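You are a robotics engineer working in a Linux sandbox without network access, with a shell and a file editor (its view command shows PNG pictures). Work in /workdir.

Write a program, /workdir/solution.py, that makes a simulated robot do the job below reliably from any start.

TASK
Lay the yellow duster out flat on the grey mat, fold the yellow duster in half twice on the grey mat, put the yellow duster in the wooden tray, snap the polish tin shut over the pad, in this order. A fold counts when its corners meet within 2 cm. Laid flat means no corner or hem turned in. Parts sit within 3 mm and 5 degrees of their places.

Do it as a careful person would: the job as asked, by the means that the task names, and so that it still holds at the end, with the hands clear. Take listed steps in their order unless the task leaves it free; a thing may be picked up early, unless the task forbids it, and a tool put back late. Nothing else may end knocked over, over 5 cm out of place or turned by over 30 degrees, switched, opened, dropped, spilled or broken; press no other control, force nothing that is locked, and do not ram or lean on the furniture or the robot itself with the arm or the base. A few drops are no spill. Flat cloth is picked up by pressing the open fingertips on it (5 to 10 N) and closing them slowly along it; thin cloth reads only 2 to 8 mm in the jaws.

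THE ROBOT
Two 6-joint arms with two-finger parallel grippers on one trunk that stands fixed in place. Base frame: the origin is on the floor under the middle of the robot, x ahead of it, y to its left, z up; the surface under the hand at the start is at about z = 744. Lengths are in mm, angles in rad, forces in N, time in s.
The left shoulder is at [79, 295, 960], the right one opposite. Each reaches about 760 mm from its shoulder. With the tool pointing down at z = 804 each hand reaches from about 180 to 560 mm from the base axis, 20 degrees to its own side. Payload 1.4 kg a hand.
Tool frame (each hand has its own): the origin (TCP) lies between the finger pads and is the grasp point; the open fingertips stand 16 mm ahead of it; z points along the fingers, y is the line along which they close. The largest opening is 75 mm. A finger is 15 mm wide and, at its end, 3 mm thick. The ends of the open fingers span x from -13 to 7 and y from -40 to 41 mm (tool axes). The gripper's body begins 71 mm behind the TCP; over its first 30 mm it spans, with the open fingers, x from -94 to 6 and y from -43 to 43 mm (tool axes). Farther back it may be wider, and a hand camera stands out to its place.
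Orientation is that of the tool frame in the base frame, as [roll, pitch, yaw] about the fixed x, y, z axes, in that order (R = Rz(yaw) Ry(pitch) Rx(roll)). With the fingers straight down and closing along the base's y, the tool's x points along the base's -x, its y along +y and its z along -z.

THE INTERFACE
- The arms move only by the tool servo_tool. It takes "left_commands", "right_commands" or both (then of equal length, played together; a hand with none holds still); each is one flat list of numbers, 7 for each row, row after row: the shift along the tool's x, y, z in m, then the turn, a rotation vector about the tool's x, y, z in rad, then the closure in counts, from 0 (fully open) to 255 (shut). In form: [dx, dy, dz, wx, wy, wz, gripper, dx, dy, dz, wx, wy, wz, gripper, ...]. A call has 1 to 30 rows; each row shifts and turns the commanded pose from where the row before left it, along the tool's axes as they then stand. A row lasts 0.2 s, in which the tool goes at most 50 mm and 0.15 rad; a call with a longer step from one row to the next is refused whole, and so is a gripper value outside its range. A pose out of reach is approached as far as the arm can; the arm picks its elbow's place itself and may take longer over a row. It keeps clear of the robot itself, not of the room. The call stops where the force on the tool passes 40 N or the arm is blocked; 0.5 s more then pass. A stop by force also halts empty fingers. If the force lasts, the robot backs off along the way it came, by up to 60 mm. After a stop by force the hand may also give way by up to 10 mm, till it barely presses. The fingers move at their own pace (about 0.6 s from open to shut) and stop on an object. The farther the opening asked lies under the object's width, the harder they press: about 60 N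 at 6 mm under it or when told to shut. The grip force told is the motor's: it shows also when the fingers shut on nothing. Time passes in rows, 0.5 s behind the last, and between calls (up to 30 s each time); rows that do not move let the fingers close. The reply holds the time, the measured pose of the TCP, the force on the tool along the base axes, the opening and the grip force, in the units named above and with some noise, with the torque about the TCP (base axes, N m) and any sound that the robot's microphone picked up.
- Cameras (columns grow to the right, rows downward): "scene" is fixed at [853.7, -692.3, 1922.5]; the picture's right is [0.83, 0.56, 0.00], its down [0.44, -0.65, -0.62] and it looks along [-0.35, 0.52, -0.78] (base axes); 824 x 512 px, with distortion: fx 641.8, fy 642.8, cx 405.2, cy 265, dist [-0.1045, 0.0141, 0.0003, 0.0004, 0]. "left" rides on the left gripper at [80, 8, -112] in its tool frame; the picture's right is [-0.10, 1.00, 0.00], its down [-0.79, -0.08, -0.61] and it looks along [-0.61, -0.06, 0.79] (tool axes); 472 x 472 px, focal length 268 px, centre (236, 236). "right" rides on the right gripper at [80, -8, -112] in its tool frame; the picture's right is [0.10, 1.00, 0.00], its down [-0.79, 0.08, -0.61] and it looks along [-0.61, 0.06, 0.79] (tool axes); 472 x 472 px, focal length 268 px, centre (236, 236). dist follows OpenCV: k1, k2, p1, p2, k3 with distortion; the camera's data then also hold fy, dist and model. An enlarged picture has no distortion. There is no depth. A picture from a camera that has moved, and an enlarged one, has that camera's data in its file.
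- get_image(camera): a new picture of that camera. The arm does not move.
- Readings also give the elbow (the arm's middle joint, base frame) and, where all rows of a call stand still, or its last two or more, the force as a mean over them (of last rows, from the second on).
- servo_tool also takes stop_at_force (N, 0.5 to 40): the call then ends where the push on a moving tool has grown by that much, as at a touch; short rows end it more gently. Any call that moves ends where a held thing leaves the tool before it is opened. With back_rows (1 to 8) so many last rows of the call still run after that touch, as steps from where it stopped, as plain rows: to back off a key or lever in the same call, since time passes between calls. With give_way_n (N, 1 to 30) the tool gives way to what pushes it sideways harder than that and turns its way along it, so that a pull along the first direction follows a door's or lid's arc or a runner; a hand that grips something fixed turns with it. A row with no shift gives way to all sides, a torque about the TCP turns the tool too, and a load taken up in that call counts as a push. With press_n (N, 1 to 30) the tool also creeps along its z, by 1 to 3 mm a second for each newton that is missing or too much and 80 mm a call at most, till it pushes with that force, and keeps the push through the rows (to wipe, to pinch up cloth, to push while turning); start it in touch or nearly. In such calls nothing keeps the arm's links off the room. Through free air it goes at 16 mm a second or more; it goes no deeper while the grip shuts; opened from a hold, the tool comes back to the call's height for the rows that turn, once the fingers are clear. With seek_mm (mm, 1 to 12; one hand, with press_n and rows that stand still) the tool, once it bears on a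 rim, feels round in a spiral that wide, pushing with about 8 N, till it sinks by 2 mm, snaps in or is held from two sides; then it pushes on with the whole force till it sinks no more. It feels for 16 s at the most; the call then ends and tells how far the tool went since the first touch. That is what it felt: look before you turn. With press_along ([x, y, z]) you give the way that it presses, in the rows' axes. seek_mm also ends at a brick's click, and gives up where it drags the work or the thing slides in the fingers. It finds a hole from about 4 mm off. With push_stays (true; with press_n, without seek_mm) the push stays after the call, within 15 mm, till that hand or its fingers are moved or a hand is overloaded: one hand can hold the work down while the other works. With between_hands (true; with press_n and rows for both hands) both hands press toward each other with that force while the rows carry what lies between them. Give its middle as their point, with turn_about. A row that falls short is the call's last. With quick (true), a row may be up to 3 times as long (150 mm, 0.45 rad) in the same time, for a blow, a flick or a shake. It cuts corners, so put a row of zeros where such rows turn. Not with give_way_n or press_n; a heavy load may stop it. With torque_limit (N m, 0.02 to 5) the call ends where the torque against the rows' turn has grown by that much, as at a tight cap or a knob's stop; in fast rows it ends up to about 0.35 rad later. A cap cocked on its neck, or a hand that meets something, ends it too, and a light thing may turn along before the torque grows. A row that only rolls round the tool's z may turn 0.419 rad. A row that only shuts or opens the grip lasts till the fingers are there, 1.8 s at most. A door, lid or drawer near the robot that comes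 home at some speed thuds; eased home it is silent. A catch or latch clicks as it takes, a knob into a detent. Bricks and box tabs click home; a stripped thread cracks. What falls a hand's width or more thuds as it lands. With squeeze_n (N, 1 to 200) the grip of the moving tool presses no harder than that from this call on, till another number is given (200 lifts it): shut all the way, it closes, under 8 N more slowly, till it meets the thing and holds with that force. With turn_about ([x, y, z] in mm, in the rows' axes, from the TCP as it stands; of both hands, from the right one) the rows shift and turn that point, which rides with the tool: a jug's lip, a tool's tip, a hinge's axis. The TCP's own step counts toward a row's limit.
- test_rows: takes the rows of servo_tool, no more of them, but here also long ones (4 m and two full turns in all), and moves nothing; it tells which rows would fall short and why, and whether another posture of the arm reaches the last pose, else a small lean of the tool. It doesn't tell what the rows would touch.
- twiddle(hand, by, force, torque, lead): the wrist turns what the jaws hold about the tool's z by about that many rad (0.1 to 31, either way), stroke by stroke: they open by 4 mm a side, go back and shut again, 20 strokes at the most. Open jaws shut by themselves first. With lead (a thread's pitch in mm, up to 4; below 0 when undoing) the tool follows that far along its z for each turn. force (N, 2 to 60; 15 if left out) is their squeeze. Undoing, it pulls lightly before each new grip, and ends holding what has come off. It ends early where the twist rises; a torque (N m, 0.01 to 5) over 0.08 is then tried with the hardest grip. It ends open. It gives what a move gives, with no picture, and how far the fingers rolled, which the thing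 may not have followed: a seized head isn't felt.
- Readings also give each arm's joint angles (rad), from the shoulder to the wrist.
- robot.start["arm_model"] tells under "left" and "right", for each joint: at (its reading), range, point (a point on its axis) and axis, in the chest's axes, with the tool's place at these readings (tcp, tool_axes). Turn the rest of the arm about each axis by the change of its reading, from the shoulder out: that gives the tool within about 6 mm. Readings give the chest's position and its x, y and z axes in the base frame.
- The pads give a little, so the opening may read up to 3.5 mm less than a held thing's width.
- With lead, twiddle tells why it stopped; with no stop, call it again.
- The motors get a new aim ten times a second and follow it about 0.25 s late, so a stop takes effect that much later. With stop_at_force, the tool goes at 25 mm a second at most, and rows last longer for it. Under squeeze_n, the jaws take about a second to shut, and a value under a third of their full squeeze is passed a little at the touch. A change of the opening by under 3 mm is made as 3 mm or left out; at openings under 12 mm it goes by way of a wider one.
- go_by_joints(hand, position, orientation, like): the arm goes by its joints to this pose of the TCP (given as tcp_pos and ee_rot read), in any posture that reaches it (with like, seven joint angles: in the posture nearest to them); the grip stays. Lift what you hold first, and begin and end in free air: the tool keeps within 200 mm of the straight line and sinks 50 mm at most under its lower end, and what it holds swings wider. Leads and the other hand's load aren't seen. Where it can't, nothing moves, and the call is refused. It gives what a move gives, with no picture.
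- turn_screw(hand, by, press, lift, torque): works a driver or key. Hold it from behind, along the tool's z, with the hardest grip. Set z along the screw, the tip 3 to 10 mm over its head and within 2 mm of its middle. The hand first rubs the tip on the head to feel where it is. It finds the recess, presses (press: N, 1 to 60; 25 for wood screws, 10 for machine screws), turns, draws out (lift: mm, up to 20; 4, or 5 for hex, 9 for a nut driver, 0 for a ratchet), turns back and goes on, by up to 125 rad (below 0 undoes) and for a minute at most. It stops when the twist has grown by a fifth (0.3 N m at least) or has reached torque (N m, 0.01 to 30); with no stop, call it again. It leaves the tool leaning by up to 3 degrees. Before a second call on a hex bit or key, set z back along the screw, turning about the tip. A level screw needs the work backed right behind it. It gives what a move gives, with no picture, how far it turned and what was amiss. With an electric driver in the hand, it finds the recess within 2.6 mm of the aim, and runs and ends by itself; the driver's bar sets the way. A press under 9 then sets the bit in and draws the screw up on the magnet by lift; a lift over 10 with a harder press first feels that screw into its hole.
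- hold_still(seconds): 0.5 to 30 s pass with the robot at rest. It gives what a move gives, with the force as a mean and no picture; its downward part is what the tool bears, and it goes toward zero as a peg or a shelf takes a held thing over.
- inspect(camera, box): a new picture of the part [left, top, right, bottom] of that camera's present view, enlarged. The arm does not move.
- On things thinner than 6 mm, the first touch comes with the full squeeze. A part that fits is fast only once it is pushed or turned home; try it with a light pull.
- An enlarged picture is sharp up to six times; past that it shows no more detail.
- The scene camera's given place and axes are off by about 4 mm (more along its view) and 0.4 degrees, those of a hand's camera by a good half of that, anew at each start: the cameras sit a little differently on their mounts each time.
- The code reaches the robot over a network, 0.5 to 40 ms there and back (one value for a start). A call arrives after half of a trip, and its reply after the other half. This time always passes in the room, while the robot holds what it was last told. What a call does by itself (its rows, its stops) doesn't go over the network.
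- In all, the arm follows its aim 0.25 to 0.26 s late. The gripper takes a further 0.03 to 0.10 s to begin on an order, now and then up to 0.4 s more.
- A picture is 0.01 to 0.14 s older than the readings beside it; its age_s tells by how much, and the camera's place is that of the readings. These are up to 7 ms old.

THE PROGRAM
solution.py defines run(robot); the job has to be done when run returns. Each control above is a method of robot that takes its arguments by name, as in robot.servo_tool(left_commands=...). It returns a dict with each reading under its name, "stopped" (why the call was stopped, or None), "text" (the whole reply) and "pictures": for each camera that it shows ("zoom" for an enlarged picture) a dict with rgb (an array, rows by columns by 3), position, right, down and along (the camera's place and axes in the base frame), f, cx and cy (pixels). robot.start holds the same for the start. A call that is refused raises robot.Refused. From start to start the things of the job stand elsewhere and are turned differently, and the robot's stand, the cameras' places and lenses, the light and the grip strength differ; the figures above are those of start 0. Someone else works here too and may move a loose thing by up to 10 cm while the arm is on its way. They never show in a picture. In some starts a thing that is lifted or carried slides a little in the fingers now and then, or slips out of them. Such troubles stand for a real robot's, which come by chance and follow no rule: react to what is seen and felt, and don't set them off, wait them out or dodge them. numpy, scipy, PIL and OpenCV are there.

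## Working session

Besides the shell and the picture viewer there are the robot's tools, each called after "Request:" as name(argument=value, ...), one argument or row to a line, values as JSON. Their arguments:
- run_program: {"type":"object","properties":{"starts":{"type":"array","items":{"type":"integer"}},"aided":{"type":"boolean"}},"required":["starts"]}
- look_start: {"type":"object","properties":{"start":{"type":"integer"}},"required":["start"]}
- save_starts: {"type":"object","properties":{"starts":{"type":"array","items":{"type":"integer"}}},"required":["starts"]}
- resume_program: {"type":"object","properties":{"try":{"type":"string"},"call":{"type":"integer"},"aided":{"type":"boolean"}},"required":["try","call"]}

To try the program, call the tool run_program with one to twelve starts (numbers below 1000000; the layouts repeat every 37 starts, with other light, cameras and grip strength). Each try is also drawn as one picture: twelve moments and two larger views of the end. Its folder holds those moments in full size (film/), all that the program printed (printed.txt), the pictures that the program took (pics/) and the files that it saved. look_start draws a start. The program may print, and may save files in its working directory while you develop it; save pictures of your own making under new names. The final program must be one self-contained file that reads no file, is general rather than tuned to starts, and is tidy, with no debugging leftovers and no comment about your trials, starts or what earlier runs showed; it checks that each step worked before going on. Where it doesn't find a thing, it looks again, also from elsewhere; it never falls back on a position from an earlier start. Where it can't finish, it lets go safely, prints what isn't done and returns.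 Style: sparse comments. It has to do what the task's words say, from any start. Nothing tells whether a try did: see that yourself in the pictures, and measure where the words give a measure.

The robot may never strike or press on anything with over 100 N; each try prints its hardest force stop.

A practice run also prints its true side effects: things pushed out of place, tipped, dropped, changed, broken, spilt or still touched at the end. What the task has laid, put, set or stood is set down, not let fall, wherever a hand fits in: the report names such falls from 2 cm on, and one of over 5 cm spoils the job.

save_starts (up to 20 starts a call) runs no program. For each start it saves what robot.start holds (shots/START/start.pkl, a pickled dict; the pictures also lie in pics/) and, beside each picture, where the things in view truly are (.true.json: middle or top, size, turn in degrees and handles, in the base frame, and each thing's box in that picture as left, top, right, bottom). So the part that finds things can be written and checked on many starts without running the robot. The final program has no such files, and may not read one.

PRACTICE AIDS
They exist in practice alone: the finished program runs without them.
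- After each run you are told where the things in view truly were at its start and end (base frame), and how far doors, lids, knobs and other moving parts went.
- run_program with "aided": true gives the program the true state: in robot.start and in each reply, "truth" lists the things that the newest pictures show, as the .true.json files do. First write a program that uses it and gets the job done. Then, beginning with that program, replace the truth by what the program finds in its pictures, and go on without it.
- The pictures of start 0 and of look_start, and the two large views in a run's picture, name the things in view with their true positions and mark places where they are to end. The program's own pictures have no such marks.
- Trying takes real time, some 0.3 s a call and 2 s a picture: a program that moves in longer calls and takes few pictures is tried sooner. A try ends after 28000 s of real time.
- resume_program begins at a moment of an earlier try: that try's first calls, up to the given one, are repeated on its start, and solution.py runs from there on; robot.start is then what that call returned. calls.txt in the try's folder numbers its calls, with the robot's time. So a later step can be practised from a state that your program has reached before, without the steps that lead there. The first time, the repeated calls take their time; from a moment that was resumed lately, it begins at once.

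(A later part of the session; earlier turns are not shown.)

Request:
run_program(
  starts=[0,1,2,3,4,8,9,11,16,22,31,33],
  aided=true,
)

```text
start 0: the program ran to its end; ended at 313 s after 255 calls; force stops 0; side effects: wax tin is still touched; picture: runs/018_start0/film.png
truly, at the start (base frame, mm): yellow duster middle [376.0, 24.0, 762.0], its own corners [[350.0, 71.0, 746.0], [274.0, -15.0, 731.0], [392.0, 24.0, 775.0], [497.0, 88.0, 741.0]], 29% lying open; grey mat top [545.0, -175.0, 744.0], turned -90.0 degrees; wooden tray top [560.0, 220.0, 746.0], turned -90.0 degrees; polish tin middle [387.0, 241.0, 763.0], turned -81.0 degrees; round pad middle [351.0, 147.0, 748.0], turned 101.0 degrees; polish tin lid middle [346.0, 335.0, 746.0], turned -28.0 degrees; wooden tray middle [560.0, 220.0, 755.0], turned -90.0 degrees
truly, at the end (base frame, mm): yellow duster middle [482.0, -133.0, 746.0], its own corners [[661.0, 37.0, 747.0], [320.0, 36.0, 747.0], [310.0, -317.0, 746.0], [639.0, -294.0, 745.0]], 94% lying open; grey mat top [545.0, -175.0, 744.0], turned -90.0 degrees; wooden tray top [560.0, 220.0, 746.0], turned -90.0 degrees; polish tin middle [330.0, 333.0, 1022.0], turned -50.0 degrees; round pad middle [326.0, 328.0, 1033.0], turned 131.0 degrees; polish tin lid middle [346.0, 335.0, 746.0], turned -28.0 degrees; wooden tray middle [560.0, 220.0, 755.0], turned -90.0 degrees; left chest side middle [545.0, -555.0, 813.0], turned -90.0 degrees; chest cover board middle [395.0, -615.0, 757.0], turned -90.0 degrees; chest partition middle [545.0, -615.0, 796.0], turned -90.0 degrees

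         ~~~~^^^^^^^^^^^^
  File "solution.py", line 1496, in main
    do_tin(b)
    ~~~~~~^^^
  File "solution.py", line 1399, in do_tin
    tried(4, tin.put_pad, tin.give_back)
    ~~~~~^^^^^^^^^^^^^^^^^^^^^^^^^^^^^^^
  File "solution.py", line 1379, in tried
    return step()
  File "solution.py", line 1324, in put_pad
    pad, tin = self.find(PAD, FILLED_TIN)
               ~~~~~~~~~^^^^^^^^^^^^^^^^^
  File "solution.py", line 1245, in find
    raise Setback(f'the {next(thing.name for thing in things if places[thing] is None)} is not in sight')
<run_path>.Setback: the pad is not in sight

start 1: the program ran to its end; ended at 296 s after 253 calls; force stops 0; side effects: none; picture: runs/018_start1/film.png
truly, at the start (base frame, mm): yellow duster middle [459.0, -40.0, 766.0], its own corners [[419.0, -21.0, 749.0], [383.0, -115.0, 747.0], [460.0, -57.0, 791.0], [523.0, 47.0, 785.0]], 26% lying open; grey mat top [595.0, -225.0, 744.0], turned -90.0 degrees; wooden tray top [610.0, 170.0, 746.0], turned -90.0 degrees; polish tin middle [435.0, 135.0, 763.0], turned -71.0 degrees; round pad middle [362.0, 67.0, 748.0], turned -17.0 degrees; polish tin lid middle [422.0, 259.0, 746.0], turned -117.0 degrees; wooden tray middle [610.0, 170.0, 755.0], turned -90.0 degrees
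truly, at the end (base frame, mm): yellow duster middle [510.0, -194.0, 756.0], its own corners [[600.0, 15.0, 745.0], [502.0, -276.0, 763.0], [393.0, -369.0, 775.0], [561.0, -155.0, 762.0]], 33% lying open; grey mat top [595.0, -225.0, 744.0], turned -90.0 degrees; wooden tray top [597.0, 184.0, 746.0], turned -84.0 degrees; polish tin middle [433.0, 134.0, 763.0], turned -72.0 degrees; round pad middle [436.0, 138.0, 774.0], turned -14.0 degrees; polish tin lid middle [427.0, 134.0, 788.0], turned -114.0 degrees; wooden tray middle [597.0, 184.0, 755.0], turned -84.0 degrees

start 2: the program ran to its end; ended at 339 s after 281 calls; force stops 0; side effects: wax tin is still touched; wax pad does not stay where it was left; picture: runs/018_start2/film.png
truly, at the start (base frame, mm): yellow duster middle [457.0, -2.0, 767.0], its own corners [[429.0, 36.0, 748.0], [360.0, -41.0, 756.0], [452.0, -18.0, 803.0], [579.0, 76.0, 747.0]], 26% lying open; grey mat top [545.0, -125.0, 744.0], turned -90.0 degrees; wooden tray top [560.0, 270.0, 746.0], turned -90.0 degrees; polish tin middle [365.0, 301.0, 763.0], turned 13.0 degrees; round pad middle [383.0, 193.0, 748.0], turned -48.0 degrees; polish tin lid middle [382.0, 429.0, 746.0], turned 132.0 degrees; wooden tray middle [560.0, 270.0, 755.0], turned -90.0 degrees
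truly, at the end (base frame, mm): yellow duster middle [531.0, -31.0, 751.0], its own corners [[639.0, 52.0, 745.0], [590.0, -170.0, 747.0], [396.0, -213.0, 751.0], [393.0, 139.0, 747.0]], 62% lying open; grey mat top [545.0, -125.0, 744.0], turned -90.0 degrees; wooden tray top [560.0, 270.0, 746.0], turned -90.0 degrees; polish tin middle [330.0, 334.0, 1025.0], turned 50.0 degrees; round pad middle [326.0, 333.0, 1036.0], turned -14.0 degrees; polish tin lid middle [382.0, 429.0, 746.0], turned 132.0 degrees; left chest side middle [545.0, -505.0, 813.0], turned -90.0 degrees; wooden tray middle [560.0, 270.0, 755.0], turned -90.0 degrees; chest cover board middle [395.0, -565.0, 757.0], turned -90.0 degrees; chest partition middle [545.0, -565.0, 796.0], turned -90.0 degrees

         ~~~~^^^^^^^^^^^^
  File "solution.py", line 1496, in main
    do_tin(b)
    ~~~~~~^^^
  File "solution.py", line 1399, in do_tin
    tried(4, tin.put_pad, tin.give_back)
    ~~~~~^^^^^^^^^^^^^^^^^^^^^^^^^^^^^^^
  File "solution.py", line 1379, in tried
    return step()
  File "solution.py", line 1324, in put_pad
    pad, tin = self.find(PAD, FILLED_TIN)
               ~~~~~~~~~^^^^^^^^^^^^^^^^^
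  File "solution.py", line 1245, in find
    raise Setback(f'the {next(thing.name for thing in things if places[thing] is None)} is not in sight')
<run_path>.Setback: the pad is not in sight

start 3: the program ran to its end; ended at 246 s after 204 calls; force stops 0; side effects: wax tin is still touched; picture: runs/018_start3/film.png
truly, at the start (base frame, mm): yellow duster middle [429.0, -57.0, 765.0], its own corners [[398.0, -18.0, 746.0], [331.0, -108.0, 746.0], [433.0, -54.0, 776.0], [549.0, -18.0, 746.0]], 25% lying open; grey mat top [495.0, -175.0, 744.0], turned -90.0 degrees; wooden tray top [510.0, 220.0, 746.0], turned -90.0 degrees; polish tin middle [269.0, 237.0, 763.0], turned -148.0 degrees; round pad middle [338.0, 120.0, 748.0], turned 163.0 degrees; polish tin lid middle [333.0, 366.0, 746.0], turned 95.0 degrees; wooden tray middle [510.0, 220.0, 755.0], turned -90.0 degrees
truly, at the end (base frame, mm): yellow duster middle [467.0, -170.0, 748.0], its own corners [[291.0, -34.0, 745.0], [381.0, -225.0, 745.0], [646.0, -308.0, 745.0], [634.0, -13.0, 755.0]], 77% lying open; grey mat top [495.0, -175.0, 744.0], turned -90.0 degrees; wooden tray top [510.0, 220.0, 746.0], turned -90.0 degrees; polish tin middle [320.0, 336.0, 1027.0], turned -111.0 degrees; round pad middle [313.0, 333.0, 1037.0], turned -163.0 degrees; polish tin lid middle [333.0, 366.0, 746.0], turned 95.0 degrees; left chest side middle [495.0, -555.0, 813.0], turned -90.0 degrees; wooden tray middle [510.0, 220.0, 755.0], turned -90.0 degrees; chest cover board middle [345.0, -615.0, 757.0], turned -90.0 degrees; chest partition middle [495.0, -615.0, 796.0], turned -90.0 degrees

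         ~~~~^^^^^^^^^^^^
  File "solution.py", line 1496, in main
    do_tin(b)
    ~~~~~~^^^
  File "solution.py", line 1399, in do_tin
    tried(4, tin.put_pad, tin.give_back)
    ~~~~~^^^^^^^^^^^^^^^^^^^^^^^^^^^^^^^
  File "solution.py", line 1379, in tried
    return step()
  File "solution.py", line 1324, in put_pad
    pad, tin = self.find(PAD, FILLED_TIN)
               ~~~~~~~~~^^^^^^^^^^^^^^^^^
  File "solution.py", line 1245, in find
    raise Setback(f'the {next(thing.name for thing in things if places[thing] is None)} is not in sight')
<run_path>.Setback: the pad is not in sight

start 4: the program ran to its end; ended at 199 s after 156 calls; force stops 0; side effects: wax cloth on the floor; wax pad is still touched; wax tin is still touched; picture: runs/018_start4/film.png
truly, at the start (base frame, mm): yellow duster middle [446.0, -37.0, 766.0], its own corners [[408.0, 0.0, 745.0], [347.0, -96.0, 750.0], [481.0, -39.0, 785.0], [552.0, 23.0, 745.0]], 27% lying open; grey mat top [545.0, -225.0, 744.0], turned -90.0 degrees; wooden tray top [560.0, 170.0, 746.0], turned -90.0 degrees; polish tin middle [394.0, 84.0, 763.0], turned 6.0 degrees; round pad middle [335.0, 321.0, 748.0], turned 94.0 degrees; polish tin lid middle [376.0, 245.0, 746.0], turned -91.0 degrees; wooden tray middle [560.0, 170.0, 755.0], turned -90.0 degrees
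truly, at the end (base frame, mm): grey mat top [545.0, -225.0, 744.0], turned -90.0 degrees; wooden tray top [560.0, 170.0, 746.0], turned -90.0 degrees; polish tin middle [318.0, 323.0, 1026.0], turned 8.0 degrees; round pad middle [318.0, 323.0, 1040.0], turned 95.0 degrees; polish tin lid middle [376.0, 245.0, 746.0], turned -91.0 degrees; wooden tray middle [560.0, 170.0, 755.0], turned -90.0 degrees; left chest side middle [545.0, -605.0, 813.0], turned -90.0 degrees

         ~~~~^^^^^^^^^^^^
  File "solution.py", line 1496, in main
    do_tin(b)
    ~~~~~~^^^
  File "solution.py", line 1399, in do_tin
    tried(4, tin.put_pad, tin.give_back)
    ~~~~~^^^^^^^^^^^^^^^^^^^^^^^^^^^^^^^
  File "solution.py", line 1379, in tried
    return step()
  File "solution.py", line 1324, in put_pad
    pad, tin = self.find(PAD, FILLED_TIN)
               ~~~~~~~~~^^^^^^^^^^^^^^^^^
  File "solution.py", line 1245, in find
    raise Setback(f'the {next(thing.name for thing in things if places[thing] is None)} is not in sight')
<run_path>.Setback: the pad is not in sight

start 8: the program ran to its end; ended at 388 s after 318 calls; force stops 0; side effects: wax tin is still touched; picture: runs/018_start8/film.png
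truly, at the start (base frame, mm): yellow duster middle [458.0, -72.0, 766.0], its own corners [[419.0, -52.0, 745.0], [382.0, -151.0, 748.0], [459.0, -92.0, 799.0], [537.0, 19.0, 745.0]], 27% lying open; grey mat top [545.0, -175.0, 744.0], turned -90.0 degrees; wooden tray top [560.0, 220.0, 746.0], turned -90.0 degrees; polish tin middle [370.0, 214.0, 763.0], turned 77.0 degrees; round pad middle [386.0, 133.0, 748.0], turned 56.0 degrees; polish tin lid middle [383.0, 332.0, 746.0], turned -104.0 degrees; wooden tray middle [560.0, 220.0, 755.0], turned -90.0 degrees
truly, at the end (base frame, mm): yellow duster middle [340.0, -194.0, 752.0], its own corners [[337.0, 42.0, 745.0], [374.0, -208.0, 755.0], [320.0, -432.0, 744.0], [415.0, -195.0, 760.0]], 28% lying open; grey mat top [545.0, -175.0, 744.0], turned -90.0 degrees; wooden tray top [559.0, 225.0, 746.0], turned -91.0 degrees; polish tin middle [324.0, 330.0, 1019.0], turned 39.0 degrees; round pad middle [317.0, 332.0, 1030.0], turned 17.0 degrees; polish tin lid middle [383.0, 332.0, 746.0], turned -104.0 degrees; wooden tray middle [559.0, 225.0, 755.0], turned -91.0 degrees; left chest side middle [545.0, -555.0, 813.0], turned -90.0 degrees; chest cover board middle [395.0, -615.0, 757.0], turned -90.0 degrees; chest partition middle [545.0, -615.0, 796.0], turned -90.0 degrees

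         ~~~~^^^^^^^^^^^^
  File "solution.py", line 1496, in main
    do_tin(b)
    ~~~~~~^^^
  File "solution.py", line 1399, in do_tin
    tried(4, tin.put_pad, tin.give_back)
    ~~~~~^^^^^^^^^^^^^^^^^^^^^^^^^^^^^^^
  File "solution.py", line 1379, in tried
    return step()
  File "solution.py", line 1324, in put_pad
    pad, tin = self.find(PAD, FILLED_TIN)
               ~~~~~~~~~^^^^^^^^^^^^^^^^^
  File "solution.py", line 1245, in find
    raise Setback(f'the {next(thing.name for thing in things if places[thing] is None)} is not in sight')
<run_path>.Setback: the pad is not in sight

start 9: the program ran to its end; ended at 316 s after 266 calls; force stops 0; side effects: wax tin is still touched; picture: runs/018_start9/film.png
truly, at the start (base frame, mm): yellow duster middle [345.0, 156.0, 768.0], its own corners [[300.0, 179.0, 745.0], [281.0, 69.0, 748.0], [360.0, 161.0, 791.0], [415.0, 282.0, 756.0]], 23% lying open; grey mat top [495.0, -75.0, 744.0], turned -90.0 degrees; wooden tray top [510.0, 320.0, 746.0], turned -90.0 degrees; polish tin middle [328.0, 301.0, 763.0], turned -25.0 degrees; round pad middle [285.0, 220.0, 748.0], turned -46.0 degrees; polish tin lid middle [327.0, 412.0, 746.0], turned -157.0 degrees; wooden tray middle [510.0, 320.0, 755.0], turned -90.0 degrees
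truly, at the end (base frame, mm): yellow duster middle [357.0, -70.0, 754.0], its own corners [[440.0, -34.0, 745.0], [347.0, -277.0, 746.0], [302.0, -37.0, 752.0], [336.0, 144.0, 754.0]], 40% lying open; grey mat top [495.0, -75.0, 744.0], turned -90.0 degrees; wooden tray top [511.0, 325.0, 746.0], turned -89.0 degrees; polish tin middle [334.0, 330.0, 1023.0], turned 13.0 degrees; round pad middle [331.0, 330.0, 1034.0], turned -13.0 degrees; polish tin lid middle [327.0, 412.0, 746.0], turned -157.0 degrees; left chest side middle [495.0, -455.0, 813.0], turned -90.0 degrees; chest cover board middle [345.0, -515.0, 757.0], turned -90.0 degrees; chest partition middle [495.0, -515.0, 796.0], turned -90.0 degrees; wooden tray middle [511.0, 325.0, 755.0], turned -89.0 degrees; right chest side middle [495.0, -575.0, 813.0], turned -90.0 degrees; board holder middle [520.0, -515.0, 751.0], turned -90.0 degrees; chest backboard middle [576.0, -515.0, 789.0], turned -90.0 degrees

         ~~~~^^^^^^^^^^^^
  File "solution.py", line 1496, in main
    do_tin(b)
    ~~~~~~^^^
  File "solution.py", line 1399, in do_tin
    tried(4, tin.put_pad, tin.give_back)
    ~~~~~^^^^^^^^^^^^^^^^^^^^^^^^^^^^^^^
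  File "solution.py", line 1379, in tried
    return step()
  File "solution.py", line 1324, in put_pad
    pad, tin = self.find(PAD, FILLED_TIN)
               ~~~~~~~~~^^^^^^^^^^^^^^^^^
  File "solution.py", line 1245, in find
    raise Setback(f'the {next(thing.name for thing in things if places[thing] is None)} is not in sight')
<run_path>.Setback: the pad is not in sight

start 11: the program ran to its end; ended at 338 s after 283 calls; force stops 0; side effects: wax tin is still touched; picture: runs/018_start11/film.png
truly, at the start (base frame, mm): yellow duster middle [444.0, 9.0, 766.0], its own corners [[390.0, 36.0, 745.0], [386.0, -88.0, 756.0], [537.0, -45.0, 748.0], [502.0, 141.0, 751.0]], 30% lying open; grey mat top [495.0, -125.0, 744.0], turned -90.0 degrees; wooden tray top [510.0, 270.0, 746.0], turned -90.0 degrees; polish tin middle [335.0, 248.0, 763.0], turned -85.0 degrees; round pad middle [345.0, 169.0, 748.0], turned -10.0 degrees; polish tin lid middle [300.0, 336.0, 746.0], turned 73.0 degrees; wooden tray middle [510.0, 270.0, 755.0], turned -90.0 degrees
truly, at the end (base frame, mm): yellow duster middle [582.0, -53.0, 756.0], its own corners [[565.0, -265.0, 747.0], [529.0, -48.0, 748.0], [633.0, 29.0, 764.0], [533.0, -10.0, 745.0]], 27% lying open; grey mat top [495.0, -125.0, 744.0], turned -90.0 degrees; wooden tray top [510.0, 270.0, 746.0], turned -90.0 degrees; polish tin middle [326.0, 333.0, 1028.0], turned -125.0 degrees; round pad middle [323.0, 331.0, 1039.0], turned -48.0 degrees; polish tin lid middle [300.0, 336.0, 746.0], turned 73.0 degrees; left chest side middle [495.0, -505.0, 813.0], turned -90.0 degrees; wooden tray middle [510.0, 270.0, 755.0], turned -90.0 degrees; chest cover board middle [345.0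, -565.0, 757.0], turned -90.0 degrees; chest partition middle [495.0, -565.0, 796.0], turned -90.0 degrees; right chest side middle [495.0, -625.0, 813.0], turned -90.0 degrees; board holder middle [520.0, -565.0, 751.0], turned -90.0 degrees; chest backboard middle [576.0, -565.0, 789.0], turned -90.0 degrees

         ~~~~^^^^^^^^^^^^
  File "solution.py", line 1496, in main
    do_tin(b)
    ~~~~~~^^^
  File "solution.py", line 1399, in do_tin
    tried(4, tin.put_pad, tin.give_back)
    ~~~~~^^^^^^^^^^^^^^^^^^^^^^^^^^^^^^^
  File "solution.py", line 1379, in tried
    return step()
  File "solution.py", line 1324, in put_pad
    pad, tin = self.find(PAD, FILLED_TIN)
               ~~~~~~~~~^^^^^^^^^^^^^^^^^
  File "solution.py", line 1245, in find
    raise Setback(f'the {next(thing.name for thing in things if places[thing] is None)} is not in sight')
<run_path>.Setback: the pad is not in sight

start 16: the program ran to its end; ended at 184 s after 164 calls; force stops 0; side effects: wax cloth on the floor; wax tin is still touched; picture: runs/018_start16/film.png
truly, at the start (base frame, mm): yellow duster middle [509.0, -31.0, 765.0], its own corners [[468.0, 5.0, 748.0], [428.0, -91.0, 747.0], [493.0, -88.0, 755.0], [621.0, 87.0, 748.0]], 30% lying open; grey mat top [595.0, -125.0, 744.0], turned -90.0 degrees; wooden tray top [610.0, 270.0, 746.0], turned -90.0 degrees; polish tin middle [411.0, 404.0, 763.0], turned 100.0 degrees; round pad middle [409.0, 202.0, 748.0], turned 9.0 degrees; polish tin lid middle [410.0, 313.0, 746.0], turned 39.0 degrees; wooden tray middle [610.0, 270.0, 755.0], turned -90.0 degrees
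truly, at the end (base frame, mm): yellow duster middle [271.0, -314.0, 8.0], its own corners [[322.0, -511.0, 1.0], [68.0, -352.0, 3.0], [341.0, -253.0, 8.0], [420.0, -343.0, 6.0]], 52% lying open; grey mat top [595.0, -125.0, 744.0], turned -90.0 degrees; wooden tray top [610.0, 270.0, 746.0], turned -90.0 degrees; polish tin middle [329.0, 331.0, 1026.0], turned 125.0 degrees; round pad middle [322.0, 330.0, 1036.0], turned 31.0 degrees; polish tin lid middle [410.0, 313.0, 746.0], turned 39.0 degrees; chest cover board middle [445.0, -565.0, 757.0], turned -90.0 degrees; left chest side middle [595.0, -505.0, 813.0], turned -90.0 degrees; wooden tray middle [610.0, 270.0, 755.0], turned -90.0 degrees; chest partition middle [595.0, -565.0, 796.0], turned -90.0 degrees

         ~~~~^^^^^^^^^^^^
  File "solution.py", line 1496, in main
    do_tin(b)
    ~~~~~~^^^
  File "solution.py", line 1399, in do_tin
    tried(4, tin.put_pad, tin.give_back)
    ~~~~~^^^^^^^^^^^^^^^^^^^^^^^^^^^^^^^
  File "solution.py", line 1379, in tried
    return step()
  File "solution.py", line 1324, in put_pad
    pad, tin = self.find(PAD, FILLED_TIN)
               ~~~~~~~~~^^^^^^^^^^^^^^^^^
  File "solution.py", line 1245, in find
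    raise Setback(f'the {next(thing.name for thing in things if places[thing] is None)} is not in sight')
<run_path>.Setback: the pad is not in sight

start 22: the program ran to its end; ended at 299 s after 250 calls; force stops 0; side effects: wax tin is still touched; picture: runs/018_start22/film.png
truly, at the start (base frame, mm): yellow duster middle [405.0, 46.0, 766.0], its own corners [[365.0, 88.0, 745.0], [310.0, -8.0, 748.0], [454.0, 45.0, 778.0], [524.0, 104.0, 745.0]], 25% lying open; grey mat top [495.0, -75.0, 744.0], turned -90.0 degrees; wooden tray top [510.0, 320.0, 746.0], turned -90.0 degrees; polish tin middle [299.0, 344.0, 763.0], turned -150.0 degrees; round pad middle [328.0, 240.0, 748.0], turned -9.0 degrees; polish tin lid middle [304.0, 447.0, 746.0], turned -121.0 degrees; wooden tray middle [510.0, 320.0, 755.0], turned -90.0 degrees
truly, at the end (base frame, mm): yellow duster middle [539.0, -31.0, 749.0], its own corners [[483.0, -213.0, 745.0], [403.0, 94.0, 765.0], [579.0, 164.0, 765.0], [592.0, -174.0, 753.0]], 55% lying open; grey mat top [495.0, -75.0, 744.0], turned -90.0 degrees; wooden tray top [508.0, 330.0, 746.0], turned -89.0 degrees; polish tin middle [324.0, 338.0, 1023.0], turned -113.0 degrees; round pad middle [325.0, 338.0, 1035.0], turned 25.0 degrees; polish tin lid middle [304.0, 447.0, 746.0], turned -121.0 degrees; left chest side middle [495.0, -455.0, 813.0], turned -90.0 degrees; wooden tray middle [508.0, 330.0, 755.0], turned -89.0 degrees; chest cover board middle [345.0, -515.0, 757.0], turned -90.0 degrees; chest partition middle [495.0, -515.0, 796.0], turned -90.0 degrees; right chest side middle [495.0, -575.0, 813.0], turned -90.0 degrees; board holder middle [520.0, -515.0, 751.0], turned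 -90.0 degrees; chest backboard middle [576.0, -515.0, 789.0], turned -90.0 degrees

         ~~~~^^^^^^^^^^^^
  File "solution.py", line 1496, in main
    do_tin(b)
    ~~~~~~^^^
  File "solution.py", line 1399, in do_tin
    tried(4, tin.put_pad, tin.give_back)
    ~~~~~^^^^^^^^^^^^^^^^^^^^^^^^^^^^^^^
  File "solution.py", line 1379, in tried
    return step()
  File "solution.py", line 1324, in put_pad
    pad, tin = self.find(PAD, FILLED_TIN)
               ~~~~~~~~~^^^^^^^^^^^^^^^^^
  File "solution.py", line 1245, in find
    raise Setback(f'the {next(thing.name for thing in things if places[thing] is None)} is not in sight')
<run_path>.Setback: the pad is not in sight

start 31: the program ran to its end; ended at 305 s after 254 calls; force stops 0; side effects: wax tin is still touched; picture: runs/018_start31/film.png
truly, at the start (base frame, mm): yellow duster middle [488.0, 79.0, 766.0], its own corners [[443.0, 95.0, 747.0], [419.0, -7.0, 747.0], [474.0, 84.0, 796.0], [534.0, 178.0, 748.0]], 22% lying open; grey mat top [595.0, -75.0, 744.0], turned -90.0 degrees; wooden tray top [610.0, 320.0, 746.0], turned -90.0 degrees; polish tin middle [403.0, 298.0, 763.0], turned 17.0 degrees; round pad middle [435.0, 204.0, 748.0], turned -89.0 degrees; polish tin lid middle [413.0, 450.0, 746.0], turned -85.0 degrees
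truly, at the end (base frame, mm): yellow duster middle [536.0, -23.0, 746.0], its own corners [[363.0, 136.0, 745.0], [356.0, -166.0, 745.0], [704.0, -199.0, 753.0], [715.0, 147.0, 749.0]], 98% lying open; grey mat top [595.0, -75.0, 744.0], turned -90.0 degrees; wooden tray top [610.0, 320.0, 746.0], turned -90.0 degrees; polish tin middle [332.0, 331.0, 1023.0], turned 65.0 degrees; round pad middle [326.0, 330.0, 1034.0], turned -44.0 degrees; polish tin lid middle [413.0, 450.0, 746.0], turned -85.0 degrees; chest cover board middle [445.0, -515.0, 757.0], turned -90.0 degrees; left chest side middle [595.0, -455.0, 813.0], turned -90.0 degrees; wooden tray middle [610.0, 320.0, 755.0], turned -90.0 degrees; chest partition middle [595.0, -515.0, 796.0], turned -90.0 degrees; right chest side middle [595.0, -575.0, 813.0], turned -90.0 degrees

         ~~~~^^^^^^^^^^^^
  File "solution.py", line 1496, in main
    do_tin(b)
    ~~~~~~^^^
  File "solution.py", line 1399, in do_tin
    tried(4, tin.put_pad, tin.give_back)
    ~~~~~^^^^^^^^^^^^^^^^^^^^^^^^^^^^^^^
  File "solution.py", line 1379, in tried
    return step()
  File "solution.py", line 1324, in put_pad
    pad, tin = self.find(PAD, FILLED_TIN)
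               ~~~~~~~~~^^^^^^^^^^^^^^^^^
  File "solution.py", line 1245, in find
    raise Setback(f'the {next(thing.name for thing in things if places[thing] is None)} is not in sight')
<run_path>.Setback: the pad is not in sight

start 33: the program ran to its end; ended at 305 s after 248 calls; force stops 0; side effects: wax tin is still touched; picture: runs/018_start33/film.png
truly, at the start (base frame, mm): yellow duster middle [405.0, -109.0, 766.0], its own corners [[360.0, -101.0, 746.0], [355.0, -201.0, 752.0], [426.0, -103.0, 794.0], [443.0, 35.0, 746.0]], 25% lying open; grey mat top [545.0, -225.0, 744.0], turned -90.0 degrees; wooden tray top [560.0, 170.0, 746.0], turned -90.0 degrees; polish tin middle [397.0, 110.0, 763.0], turned -92.0 degrees; round pad middle [331.0, 102.0, 748.0], turned 88.0 degrees; polish tin lid middle [377.0, 225.0, 746.0], turned 145.0 degrees; wooden tray middle [560.0, 170.0, 755.0], turned -90.0 degrees
truly, at the end (base frame, mm): yellow duster middle [442.0, -221.0, 752.0], its own corners [[346.0, -64.0, 767.0], [412.0, -280.0, 773.0], [567.0, -383.0, 760.0], [581.0, -81.0, 745.0]], 57% lying open; grey mat top [545.0, -225.0, 744.0], turned -90.0 degrees; wooden tray top [560.0, 170.0, 746.0], turned -90.0 degrees; polish tin middle [326.0, 328.0, 1020.0], turned -79.0 degrees; round pad middle [321.0, 324.0, 1031.0], turned 108.0 degrees; polish tin lid middle [377.0, 225.0, 746.0], turned 145.0 degrees; wooden tray middle [560.0, 170.0, 755.0], turned -90.0 degrees; left chest side middle [545.0, -605.0, 813.0], turned -90.0 degrees

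         ~~~~^^^^^^^^^^^^
  File "solution.py", line 1496, in main
    do_tin(b)
    ~~~~~~^^^
  File "solution.py", line 1399, in do_tin
    tried(4, tin.put_pad, tin.give_back)
    ~~~~~^^^^^^^^^^^^^^^^^^^^^^^^^^^^^^^
  File "solution.py", line 1379, in tried
    return step()
  File "solution.py", line 1324, in put_pad
    pad, tin = self.find(PAD, FILLED_TIN)
               ~~~~~~~~~^^^^^^^^^^^^^^^^^
  File "solution.py", line 1245, in find
    raise Setback(f'the {next(thing.name for thing in things if places[thing] is None)} is not in sight')
<run_path>.Setback: the pad is not in sight
```

```bash
cd /workdir; for s in 0 1 2 3 4 8 9 11 16 22 31 33; do echo "== $s"; grep -E "SURVEY|LAY|SETBACK|GAVE|STRIP|PACK|STOWED|FETCH|^pair|NIP|stretch" runs/018_start$s/log.txt | cut -c1-150 | sed -e 's/ err .*//' ; done | head -330
```

```text
== 0
SURVEY 0 lengths [138.  240.7 174.9 240.9] dent 31.31 area 0.31 yaw -5.82
FETCH right [492.1 -48.7] [  61.1 -167.3]
NIP right => 2.1 at [477.5 -26.8]
SURVEY 1 lengths [163.6 313.  246.6 314.1] dent 35.58 area 0.53 yaw -47.32
pair [419.7  38.7] [ 649.1 -150.8] q 0.51 0.98 links 0.02 0.59 clear 114.61 True
NIP left => 1.5 at [428.7  24.3]
NIP right => 2.6 at [ 638.3 -143.2]
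stretch 318.62 3.75
LAY away None
SURVEY 2 lengths [343.9 227.3 350.4 229.3] dent 3.43 area 0.7 yaw 1.22
pair [382.3  58.2] [ 379.6 -283.9] q 0.98 1.0 links 0.98 1.0 clear 180.5 True
NIP left => 4.2 at [390.7  49.7]
NIP right => 2.8 at [ 393.5 -271.8]
stretch 313.57 3.5
LAY full True
SURVEY 3 lengths [343.1 352.2 343.  347. ] dent 13.14 area 1.06 yaw -2.52
pair [335.5  63.4] [ 308.6 -284.8] q 0.45 0.75 links 0.01 0.72 clear 184.28 True
NIP left => 2.1 at [342.9  35. ]
NIP right => 2.2 at [ 324.2 -250.7]
stretch 283.65 3.04
LAY toward None
SURVEY 4 lengths [350.1 255.6 340.3 247.7] dent 8.96 area 0.77 yaw 0.65
pair [565.6  54.1] [ 574.7 -275.4] q 0.88 0.93 links 0.88 0.93 clear 171.07 True
NIP left => 5.1 at [561.4  51.4]
NIP right => 3.9 at [ 576.8 -267.3]
stretch 315.44 3.3
LAY away None
SURVEY 5 lengths [339.9 241.1 353.8 244.4] dent 17.23 area 0.74 yaw 3.49
pair [365.7  61.6] [ 371.2 -276. ] q 0.88 0.98 links 0.68 0.95 clear 173.42 True
NIP left => 1.8 at [370.9  54. ]
NIP right => 3.3 at [ 382.  -262.9]
stretch 315.78 4.5
LAY full False
SETBACK the duster does not lie flat
GAVE UP the duster does not lie flat
SETBACK the tin is not where it was
SETBACK the pad is not in sight
SETBACK the pad is not in sight
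SETBACK the pad is not in sight
== 1
SURVEY 0 lengths [159.3 225.3 137.1 202. ] dent 42.26 area 0.25 yaw 18.45
FETCH right [ 391.2 -128.5] [  13.  -158.1]
NIP right => 1.6 at [ 396.  -104.8]
SURVEY 1 lengths [ 651.7  314.8  240.4 1029.1] dent 637.93 area 0.43 yaw 60.7
pair [547.5 -27.1] [ 409.4 -363.3] q 0.0 0.45 links 0.0 0.13 clear 192.83 True
NIP left => 2.4 at [533.1 -50. ]
NIP right => 3.6 at [ 426.6 -356. ]
stretch 377.95 3.06
LAY away None
SURVEY 2 lengths [305.4 162.1 344.5 148.7] dent 43.46 area 0.31 yaw -47.5
FETCH right [ 537.3 -326.7] [-74.7 -42.7]
NIP right => 2.8 at [ 561.6 -316.8]
SURVEY 3 lengths [149.9 331.7 221.7 343.4] dent 69.42 area 0.36 yaw 59.27
pair [534.3 -54.6] [ 634.2 -274.5] q 0.55 0.92 links 0.0 0.33 clear 89.12 True
NIP left => 3.6 at [551.1 -77.8]
NIP right => 5.2 at [ 630.1 -270.1]
stretch 253.48 4.57
LAY away None
SURVEY 4 lengths [339.  238.8 305.5 174.8] dent 25.74 area 0.57 yaw -11.2
pair [523.8  18.6] [ 596.8 -313.2] q 0.0 0.55 links 0.0 0.12 clear 145.62 True
NIP left => 5.6 at [525.8 -11.3]
NIP right => 2.4 at [ 583.5 -293.2]
stretch 294.89 3.26
LAY away None
SURVEY 5 lengths [419.8 140.4 304.5  87.1] dent 27.67 area 0.29 yaw 5.52
FETCH right [ 545.  -353.5] [-105.6  -14. ]
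NIP right => 2.4 at [ 562.  -336.7]
SETBACK the duster does not lie flat
GAVE UP the duster does not lie flat
SETBACK the pad is not in the fingers
== 2
SURVEY 0 lengths [132.5 206.  162.  208.9] dent 70.78 area 0.24 yaw -0.02
pair [578.1  68.1] [427.3 -53.9] q 0.87 0.69 links 0.0 0.01 clear 37.3 True
NIP left => 2.0 at [568.9  54.1]
NIP right => 5.2 at [443.8 -51.7]
stretch 314.87 4.08
LAY toward None
SURVEY 1 lengths [345.7 220.2 345.4 236.4] dent 21.09 area 0.71 yaw 6.56
pair [553.9  92.6] [ 573.2 -246.2] q 0.94 0.95 links 0.94 0.95 clear 182.23 True
NIP left => 5.6 at [553.3  86.7]
NIP right => 3.0 at [ 571.  -237.3]
stretch 315.52 4.4
LAY away None
SURVEY 2 lengths [343.5 211.5 351.6 234.3] dent 8.89 area 0.68 yaw 2.2
pair [373.2  79.9] [ 372.6 -260.2] q 1.0 0.99 links 1.0 0.99 clear 180.74 True
NIP left => 2.2 at [382.   70.8]
NIP right => 2.2 at [ 375.9 -251.3]
stretch 315.39 3.4
LAY full False
SURVEY 3 lengths [349.2 323.3 349.6 289.5] dent 19.68 area 0.94 yaw -0.36
pair [625.9  90.3] [ 646.7 -228.6] q 0.35 0.83 links 0.05 0.73 clear 174.4 True
NIP left => 2.8 at [593.6  76. ]
NIP right => 1.8 at [ 637.3 -220.1]
stretch 320.43 3.56
LAY away None
SURVEY 4 lengths [336.7 194.8 364.2 171.4] dent 7.68 area 0.57 yaw -4.56
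pair [432.5  75.7] [ 406.8 -200.8] q 0.0 0.96 links 0.0 0.76 clear 96.96 True
NIP left => 2.0 at [446.6  84.5]
NIP right => 1.2 at [ 410.9 -192.4]
stretch 300.59 4.2
LAY toward None
SURVEY 5 lengths [348.2 244.4 339.9 244.8] dent 17.79 area 0.75 yaw 3.42
pair [579.  57.] [ 598.2 -191.8] q 0.0 0.92 links 0.0 0.6 clear 105.38 True
NIP left => 2.0 at [557.2  36.1]
NIP right => 2.2 at [ 591.7 -184.5]
stretch 216.69 4.15
LAY away None
SETBACK the duster does not lie flat
GAVE UP the duster does not lie flat
SETBACK the pad is not in the fingers
SETBACK the tin is not where it was
SETBACK the pad is not in sight
SETBACK the pad is not in sight
== 3
SURVEY 0 lengths [168.3 154.2 173.4 159.3] dent 31.64 area 0.22 yaw -31.34
pair [523.5 -91.1] [337.8 -75.9] q 0.0 0.33 links 0.0 0.0 clear 41.58 True
SETBACK the arm was stopped on its way
SURVEY 1 lengths [168.7 153.4 174.6 160.2] dent 31.77 area 0.22 yaw -31.35
pair [523.5 -91. ] [337.9 -75.4] q 0.0 0.3 links 0.0 0.0 clear 41.83 True
SETBACK the arm was stopped on its way
SURVEY 2 lengths [168.4 154.  174.3 160.1] dent 31.22 area 0.22 yaw -31.11
FETCH right [ 466.1 -139. ] [ 12.1 -85.2]
NIP right => 2.2 at [ 459.9 -113.6]
SURVEY 3 lengths [215.3 155.  274.8 229.6] dent 81.96 area 0.33 yaw 18.35
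pair [537.4 -87. ] [ 491.4 -295.5] q 0.86 0.59 links 0.04 0.0 clear 40.23 False
NIP left => 2.2 at [ 523.3 -107.2]
NIP right => 5.3 at [ 497.9 -269.3]
stretch 210.43 3.89
LAY away None
SURVEY 4 lengths [213.  217.8 255.3 188.6] dent 47.34 area 0.4 yaw 0.23
pair [418.7 -57.5] [ 441.6 -276.9] q 0.97 0.92 links 0.49 0.46 clear 58.98 True
NIP left => 3.7 at [437.3 -66.8]
NIP right => 6.5 at [ 448.7 -264.3]
stretch 186.14 3.25
LAY full True
SURVEY 5 lengths [221.5 349.8 317.9 338.7] dent 14.81 area 0.8 yaw -7.48
pair [ 304.9 -233.4] [ 632.9 -329.3] q 0.14 0.41 links 0.11 0.28 clear 44.78 True
SETBACK the arm was stopped on its way
SETBACK the arm was stopped on its way
GAVE UP the arm was stopped on its way
SETBACK the pad is not in the fingers
SETBACK the tin is not where it was
SETBACK the pad is not in sight
SETBACK the pad is not in sight
== 4
SURVEY 0 lengths [148.6 225.7 134.9 219.2] dent 62.58 area 0.24 yaw 5.61
pair [588.8   5.1] [359.6 -68.2] q 0.0 0.0 links 0.0 0.0 clear 52.9 True
NIP left => 2.6 at [565.2  -5.2]
NIP right => 7.4 at [380.6 -70.6]
stretch 287.2 3.6
LAY away None
SURVEY 1 lengths [351.3 148.5 279.7 137.4] dent 69.39 area 0.33 yaw -5.81
pair [533.9 -13.9] [ 573.1 -375.6] q 0.27 0.27 links 0.14 0.0 clear 179.78 True
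NIP left => 2.5 at [550.6 -25.7]
NIP right => 3.8 at [ 577.3 -349.6]
stretch 372.85 3.31
LAY toward None
SETBACK it is not in sight
GAVE UP it is not in sight
SETBACK the tin is not where it was
SETBACK the pad is not in sight
SETBACK the pad is not in sight
SETBACK the pad is not in sight
== 8
SURVEY 0 lengths [144.8 216.1 151.2 209.6] dent 53.37 area 0.25 yaw 23.61
pair [569.8  35.4] [ 412.6 -159.6] q 0.38 0.45 links 0.0 0.02 clear 44.5 True
NIP left => 2.6 at [561.5  11.7]
NIP right => 6.4 at [ 414.8 -132.4]
stretch 336.87 3.35
LAY away None
SURVEY 1 lengths [324.8 150.  335.1 164. ] dent 91.23 area 0.36 yaw 10.65
pair [490.3 -21.3] [ 609.  -321.2] q 0.89 0.33 links 0.4 0.01 clear 147.28 True
NIP left => 2.3 at [506.3 -27.7]
NIP right => 6.1 at [ 591.2 -304.4]
stretch 335.97 3.06
LAY toward None
SURVEY 2 lengths [359.6 211.5 388.2 106.1] dent 130.12 area 0.36 yaw 1.23
pair [384.1  60. ] [ 480.6 -170.2] q 0.46 0.99 links 0.02 0.27 clear 56.87 True
NIP left => 8.4 at [378.3  33.1]
NIP right => 2.3 at [ 472.7 -161.6]
stretch 307.92 3.9
LAY away None
SURVEY 3 lengths [209.5 310.  418.6 159.8] dent 101.55 area 0.61 yaw -39.2
pair [ 379.7 -212.8] [ 610.9 -278.1] q 1.0 0.1 links 0.52 0.0 clear 75.39 True
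NIP left => 7.2 at [ 396.7 -215.1]
NIP right => 6.7 at [ 589.6 -262.6]
stretch 209.26 3.27
LAY toward None
SURVEY 4 lengths [243.  245.5 203.4 241.3] dent 42.17 area 0.46 yaw 3.9
pair [571.5  15.4] [ 308.4 -219.8] q 1.0 0.27 links 0.0 0.0 clear 190.14 True
NIP left => 0.0 at [560.9   1.7]
NIP left => 2.3 at [559.2  -1.3]
NIP right => 0.0 at [ 288.6 -234.3]
NIP right => 6.7 at [ 331.3 -209.7]
stretch 457.93 2.74
LAY away None
SURVEY 5 lengths [510.1 190.1 228.1 192.2] dent 36.64 area 0.41 yaw 1.5
pair [560.3  31.7] [ 552.1 -349.1] q 0.27 0.0 links 0.01 0.0 clear 174.45 True
NIP left => 2.0 at [571.6  12. ]
NIP right => 2.9 at [ 575.6 -339.3]
stretch 378.9 3.07
LAY toward None
SETBACK the duster does not lie flat
GAVE UP the duster does not lie flat
SETBACK the tin is not where it was
SETBACK the pad is not in sight
SETBACK the pad is not in sight
SETBACK the pad is not in sight
== 9
SURVEY 0 lengths [130.2 145.7 177.7 248. ] dent 60.84 area 0.24 yaw 23.91
FETCH right [422.5 104. ] [ 108.3 -203.2]
NIP right => 4.9 at [409.9 128.8]
SURVEY 1 lengths [230.1 293.1 246.2 204.6] dent 74.52 area 0.42 yaw -18.46
pair [562.3  74.6] [ 589.5 -126. ] q 0.98 0.3 links 0.38 0.03 clear 36.36 True
NIP left => 1.4 at [556.9  65.3]
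NIP right => 2.4 at [ 565.8 -108.5]
stretch 198.02 4.16
LAY away None
SURVEY 2 lengths [280.2 199.3 265.9 218.3] dent 15.89 area 0.5 yaw 7.22
pair [598.9  63.8] [ 616.6 -199.1] q 0.59 0.59 links 0.34 0.32 clear 103.67 True
NIP left => 2.8 at [595.6  57.3]
NIP right => 6.6 at [ 613.  -187.8]
stretch 249.24 3.3
LAY away None
SURVEY 3 lengths [264.7  96.8 351.2  82.5] dent 26.77 area 0.21 yaw -14.32
pair [602.1 104.3] [ 622.4 -219.7] q 0.29 0.27 links 0.12 0.03 clear 147.12 True
NIP left => 4.5 at [577.2  87. ]
NIP right => 5.9 at [ 619.5 -193.5]
stretch 353.35 3.3
LAY away None
SURVEY 4 lengths [394.5 110.  392.2 111.6] dent 43.44 area 0.32 yaw -26.57
pair [582.5 162.9] [ 566.9 -261.3] q 0.27 0.27 links 0.0 0.0 clear 242.23 True
NIP left => 5.2 at [576.6 142.7]
NIP right => 2.4 at [ 573.5 -236.1]
stretch 403.83 3.11
LAY toward None
SURVEY 5 lengths [428.7 161.8 391.5 172.1] dent 73.19 area 0.4 yaw -24.4
pair [360.6 155.8] [ 338.9 -277.3] q 0.27 0.39 links 0.0 0.0 clear 258.05 True
NIP left => 2.4 at [371.  135.7]
NIP right => 4.2 at [ 350.4 -243.5]
stretch 399.54 4.5
LAY toward None
SETBACK the duster does not lie flat
GAVE UP the duster does not lie flat
SETBACK the tin is not where it was
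SETBACK the pad is not in sight
SETBACK the pad is not in sight
SETBACK the pad is not in sight
== 11
SURVEY 0 lengths [227.  214.9 171.1 216.8] dent 109.6 area 0.28 yaw 46.32
pair [588.4  13.3] [364.4 -49.4] q 0.08 0.19 links 0.0 0.0 clear 41.86 True
NIP left => 2.4 at [562.3   3.5]
NIP right => 4.9 at [391.2 -43.7]
stretch 250.34 3.5
LAY away None
SURVEY 1 lengths [332.4 105.8 320.8 183.5] dent 69.88 area 0.36 yaw -0.67
pair [516.   70.2] [ 648.1 -230.7] q 0.5 0.6 links 0.03 0.2 clear 155.21 True
NIP left => 2.2 at [544.7  61.5]
NIP right => 5.2 at [ 636.7 -226.3]
stretch 346.19 3.39
LAY toward None
SURVEY 2 lengths [302.7  82.4 357.1 132.6] dent 55.08 area 0.24 yaw -5.78
pair [279.3  54. ] [ 360.2 -266.9] q 0.72 0.24 links 0.41 0.04 clear 142.09 True
NIP left => 5.6 at [297.9  31.8]
NIP right => 2.2 at [ 346.  -244.1]
stretch 286.46 3.52
LAY toward None
SURVEY 3 lengths [300.6  72.3 238.3 168.8] dent 30.5 area 0.22 yaw -50.15
pair [462.4 -43.9] [ 307.5 -196. ] q 0.88 0.09 links 0.18 0.0 clear 61.32 True
NIP left => 2.1 at [451.8 -51. ]
NIP right => 6.7 at [ 327.1 -179.2]
stretch 267.79 3.25
LAY away None
SURVEY 4 lengths [170.5 299.9 110.7 336.6] dent 29.19 area 0.31 yaw -67.45
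pair [459.3 -50.4] [ 633.7 -285.6] q 0.94 0.27 links 0.54 0.02 clear 112.28 True
NIP left => 4.1 at [482.6 -51.5]
NIP right => 1.8 at [ 629.9 -264.4]
stretch 324.02 4.0
LAY toward None
SURVEY 5 lengths [202.2 203.9 237.5 162.9] dent 51.09 area 0.25 yaw -69.86
pair [422.6  53.7] [ 350.6 -210.3] q 0.06 0.27 links 0.0 0.13 clear 60.15 True
NIP left => 2.9 at [414.4  30.7]
NIP right => 3.5 at [ 346.1 -187.4]
stretch 268.91 3.46
LAY away None
SETBACK the duster does not lie flat
GAVE UP the duster does not lie flat
SETBACK the tin is not where it was
SETBACK the pad is not in sight
SETBACK the pad is not in sight
SETBACK the pad is not in sight
== 16
SURVEY 0 lengths [155.4 206.3 191.6 229.8] dent 56.51 area 0.29 yaw 17.71
pair [617.7  82.9] [ 448.6 -104.4] q 0.63 0.45 links 0.0 0.13 clear 64.15 True
NIP left => 1.9 at [612.3  71.3]
NIP right => 2.6 at [458.8 -84.3]
stretch 422.6 3.51
LAY toward None
SURVEY 1 lengths [ 17.1 139.8  44.2 107.3] dent 14.37 area 0.03 yaw -8.17
SETBACK the duster is out of reach
SURVEY 2 lengths [ 19.2 146.4  42.2 127.7] dent 9.62 area 0.04 yaw -4.8
SETBACK the duster is out of reach
SURVEY 3 lengths [ 27.8 156.3  42.5 117.5] dent 12.51 area 0.04 yaw -4.6
SETBACK the duster is out of reach
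SURVEY 4 lengths [ 15.7 145.   45.1 120.4] dent 9.9 area 0.04 yaw -6.03
SETBACK the duster is out of reach
SURVEY 5 lengths [ 17.5 135.2  42.7 118.6] dent 13.12 area 0.04 yaw -5.28
SETBACK the duster is out of reach
SETBACK the duster does not lie flat
GAVE UP the duster does not lie flat
SETBACK the pad is not in the fingers
SETBACK the tin is not where it was
SETBACK the pad is not in sight
SETBACK the pad is not in sight
== 22
SURVEY 0 lengths [167.6 201.9 146.1 181.6] dent 56.82 area 0.23 yaw -11.31
FETCH right [457.4 -36.6] [ 20.4 -84.2]
NIP right => 7.7 at [458.3 -10.7]
SURVEY 1 lengths [224.1 251.5 232.2 182. ] dent 78.16 area 0.34 yaw -8.3
pair [543.5  24.2] [ 417.  -165.2] q 0.92 0.09 links 0.0 0.0 clear 43.82 False
NIP left => 2.4 at [531.    5.1]
NIP right => 0.7 at [ 436.5 -147.5]
SETBACK the duster slipped out of the fingers
SURVEY 2 lengths [159.9 106.1 124.9 215.5] dent 27.11 area 0.17 yaw -52.48
FETCH right [491.5 -31.7] [-46.9 -89. ]
NIP right => 7.7 at [497.  -5.]
SURVEY 3 lengths [199.4 197.3 209.   43.6] dent 23.82 area 0.17 yaw 25.0
pair [439.7  51.4] [ 362.5 -151.2] q 0.45 0.41 links 0.0 0.01 clear 39.81 True
NIP left => 6.3 at [438.   26.9]
```

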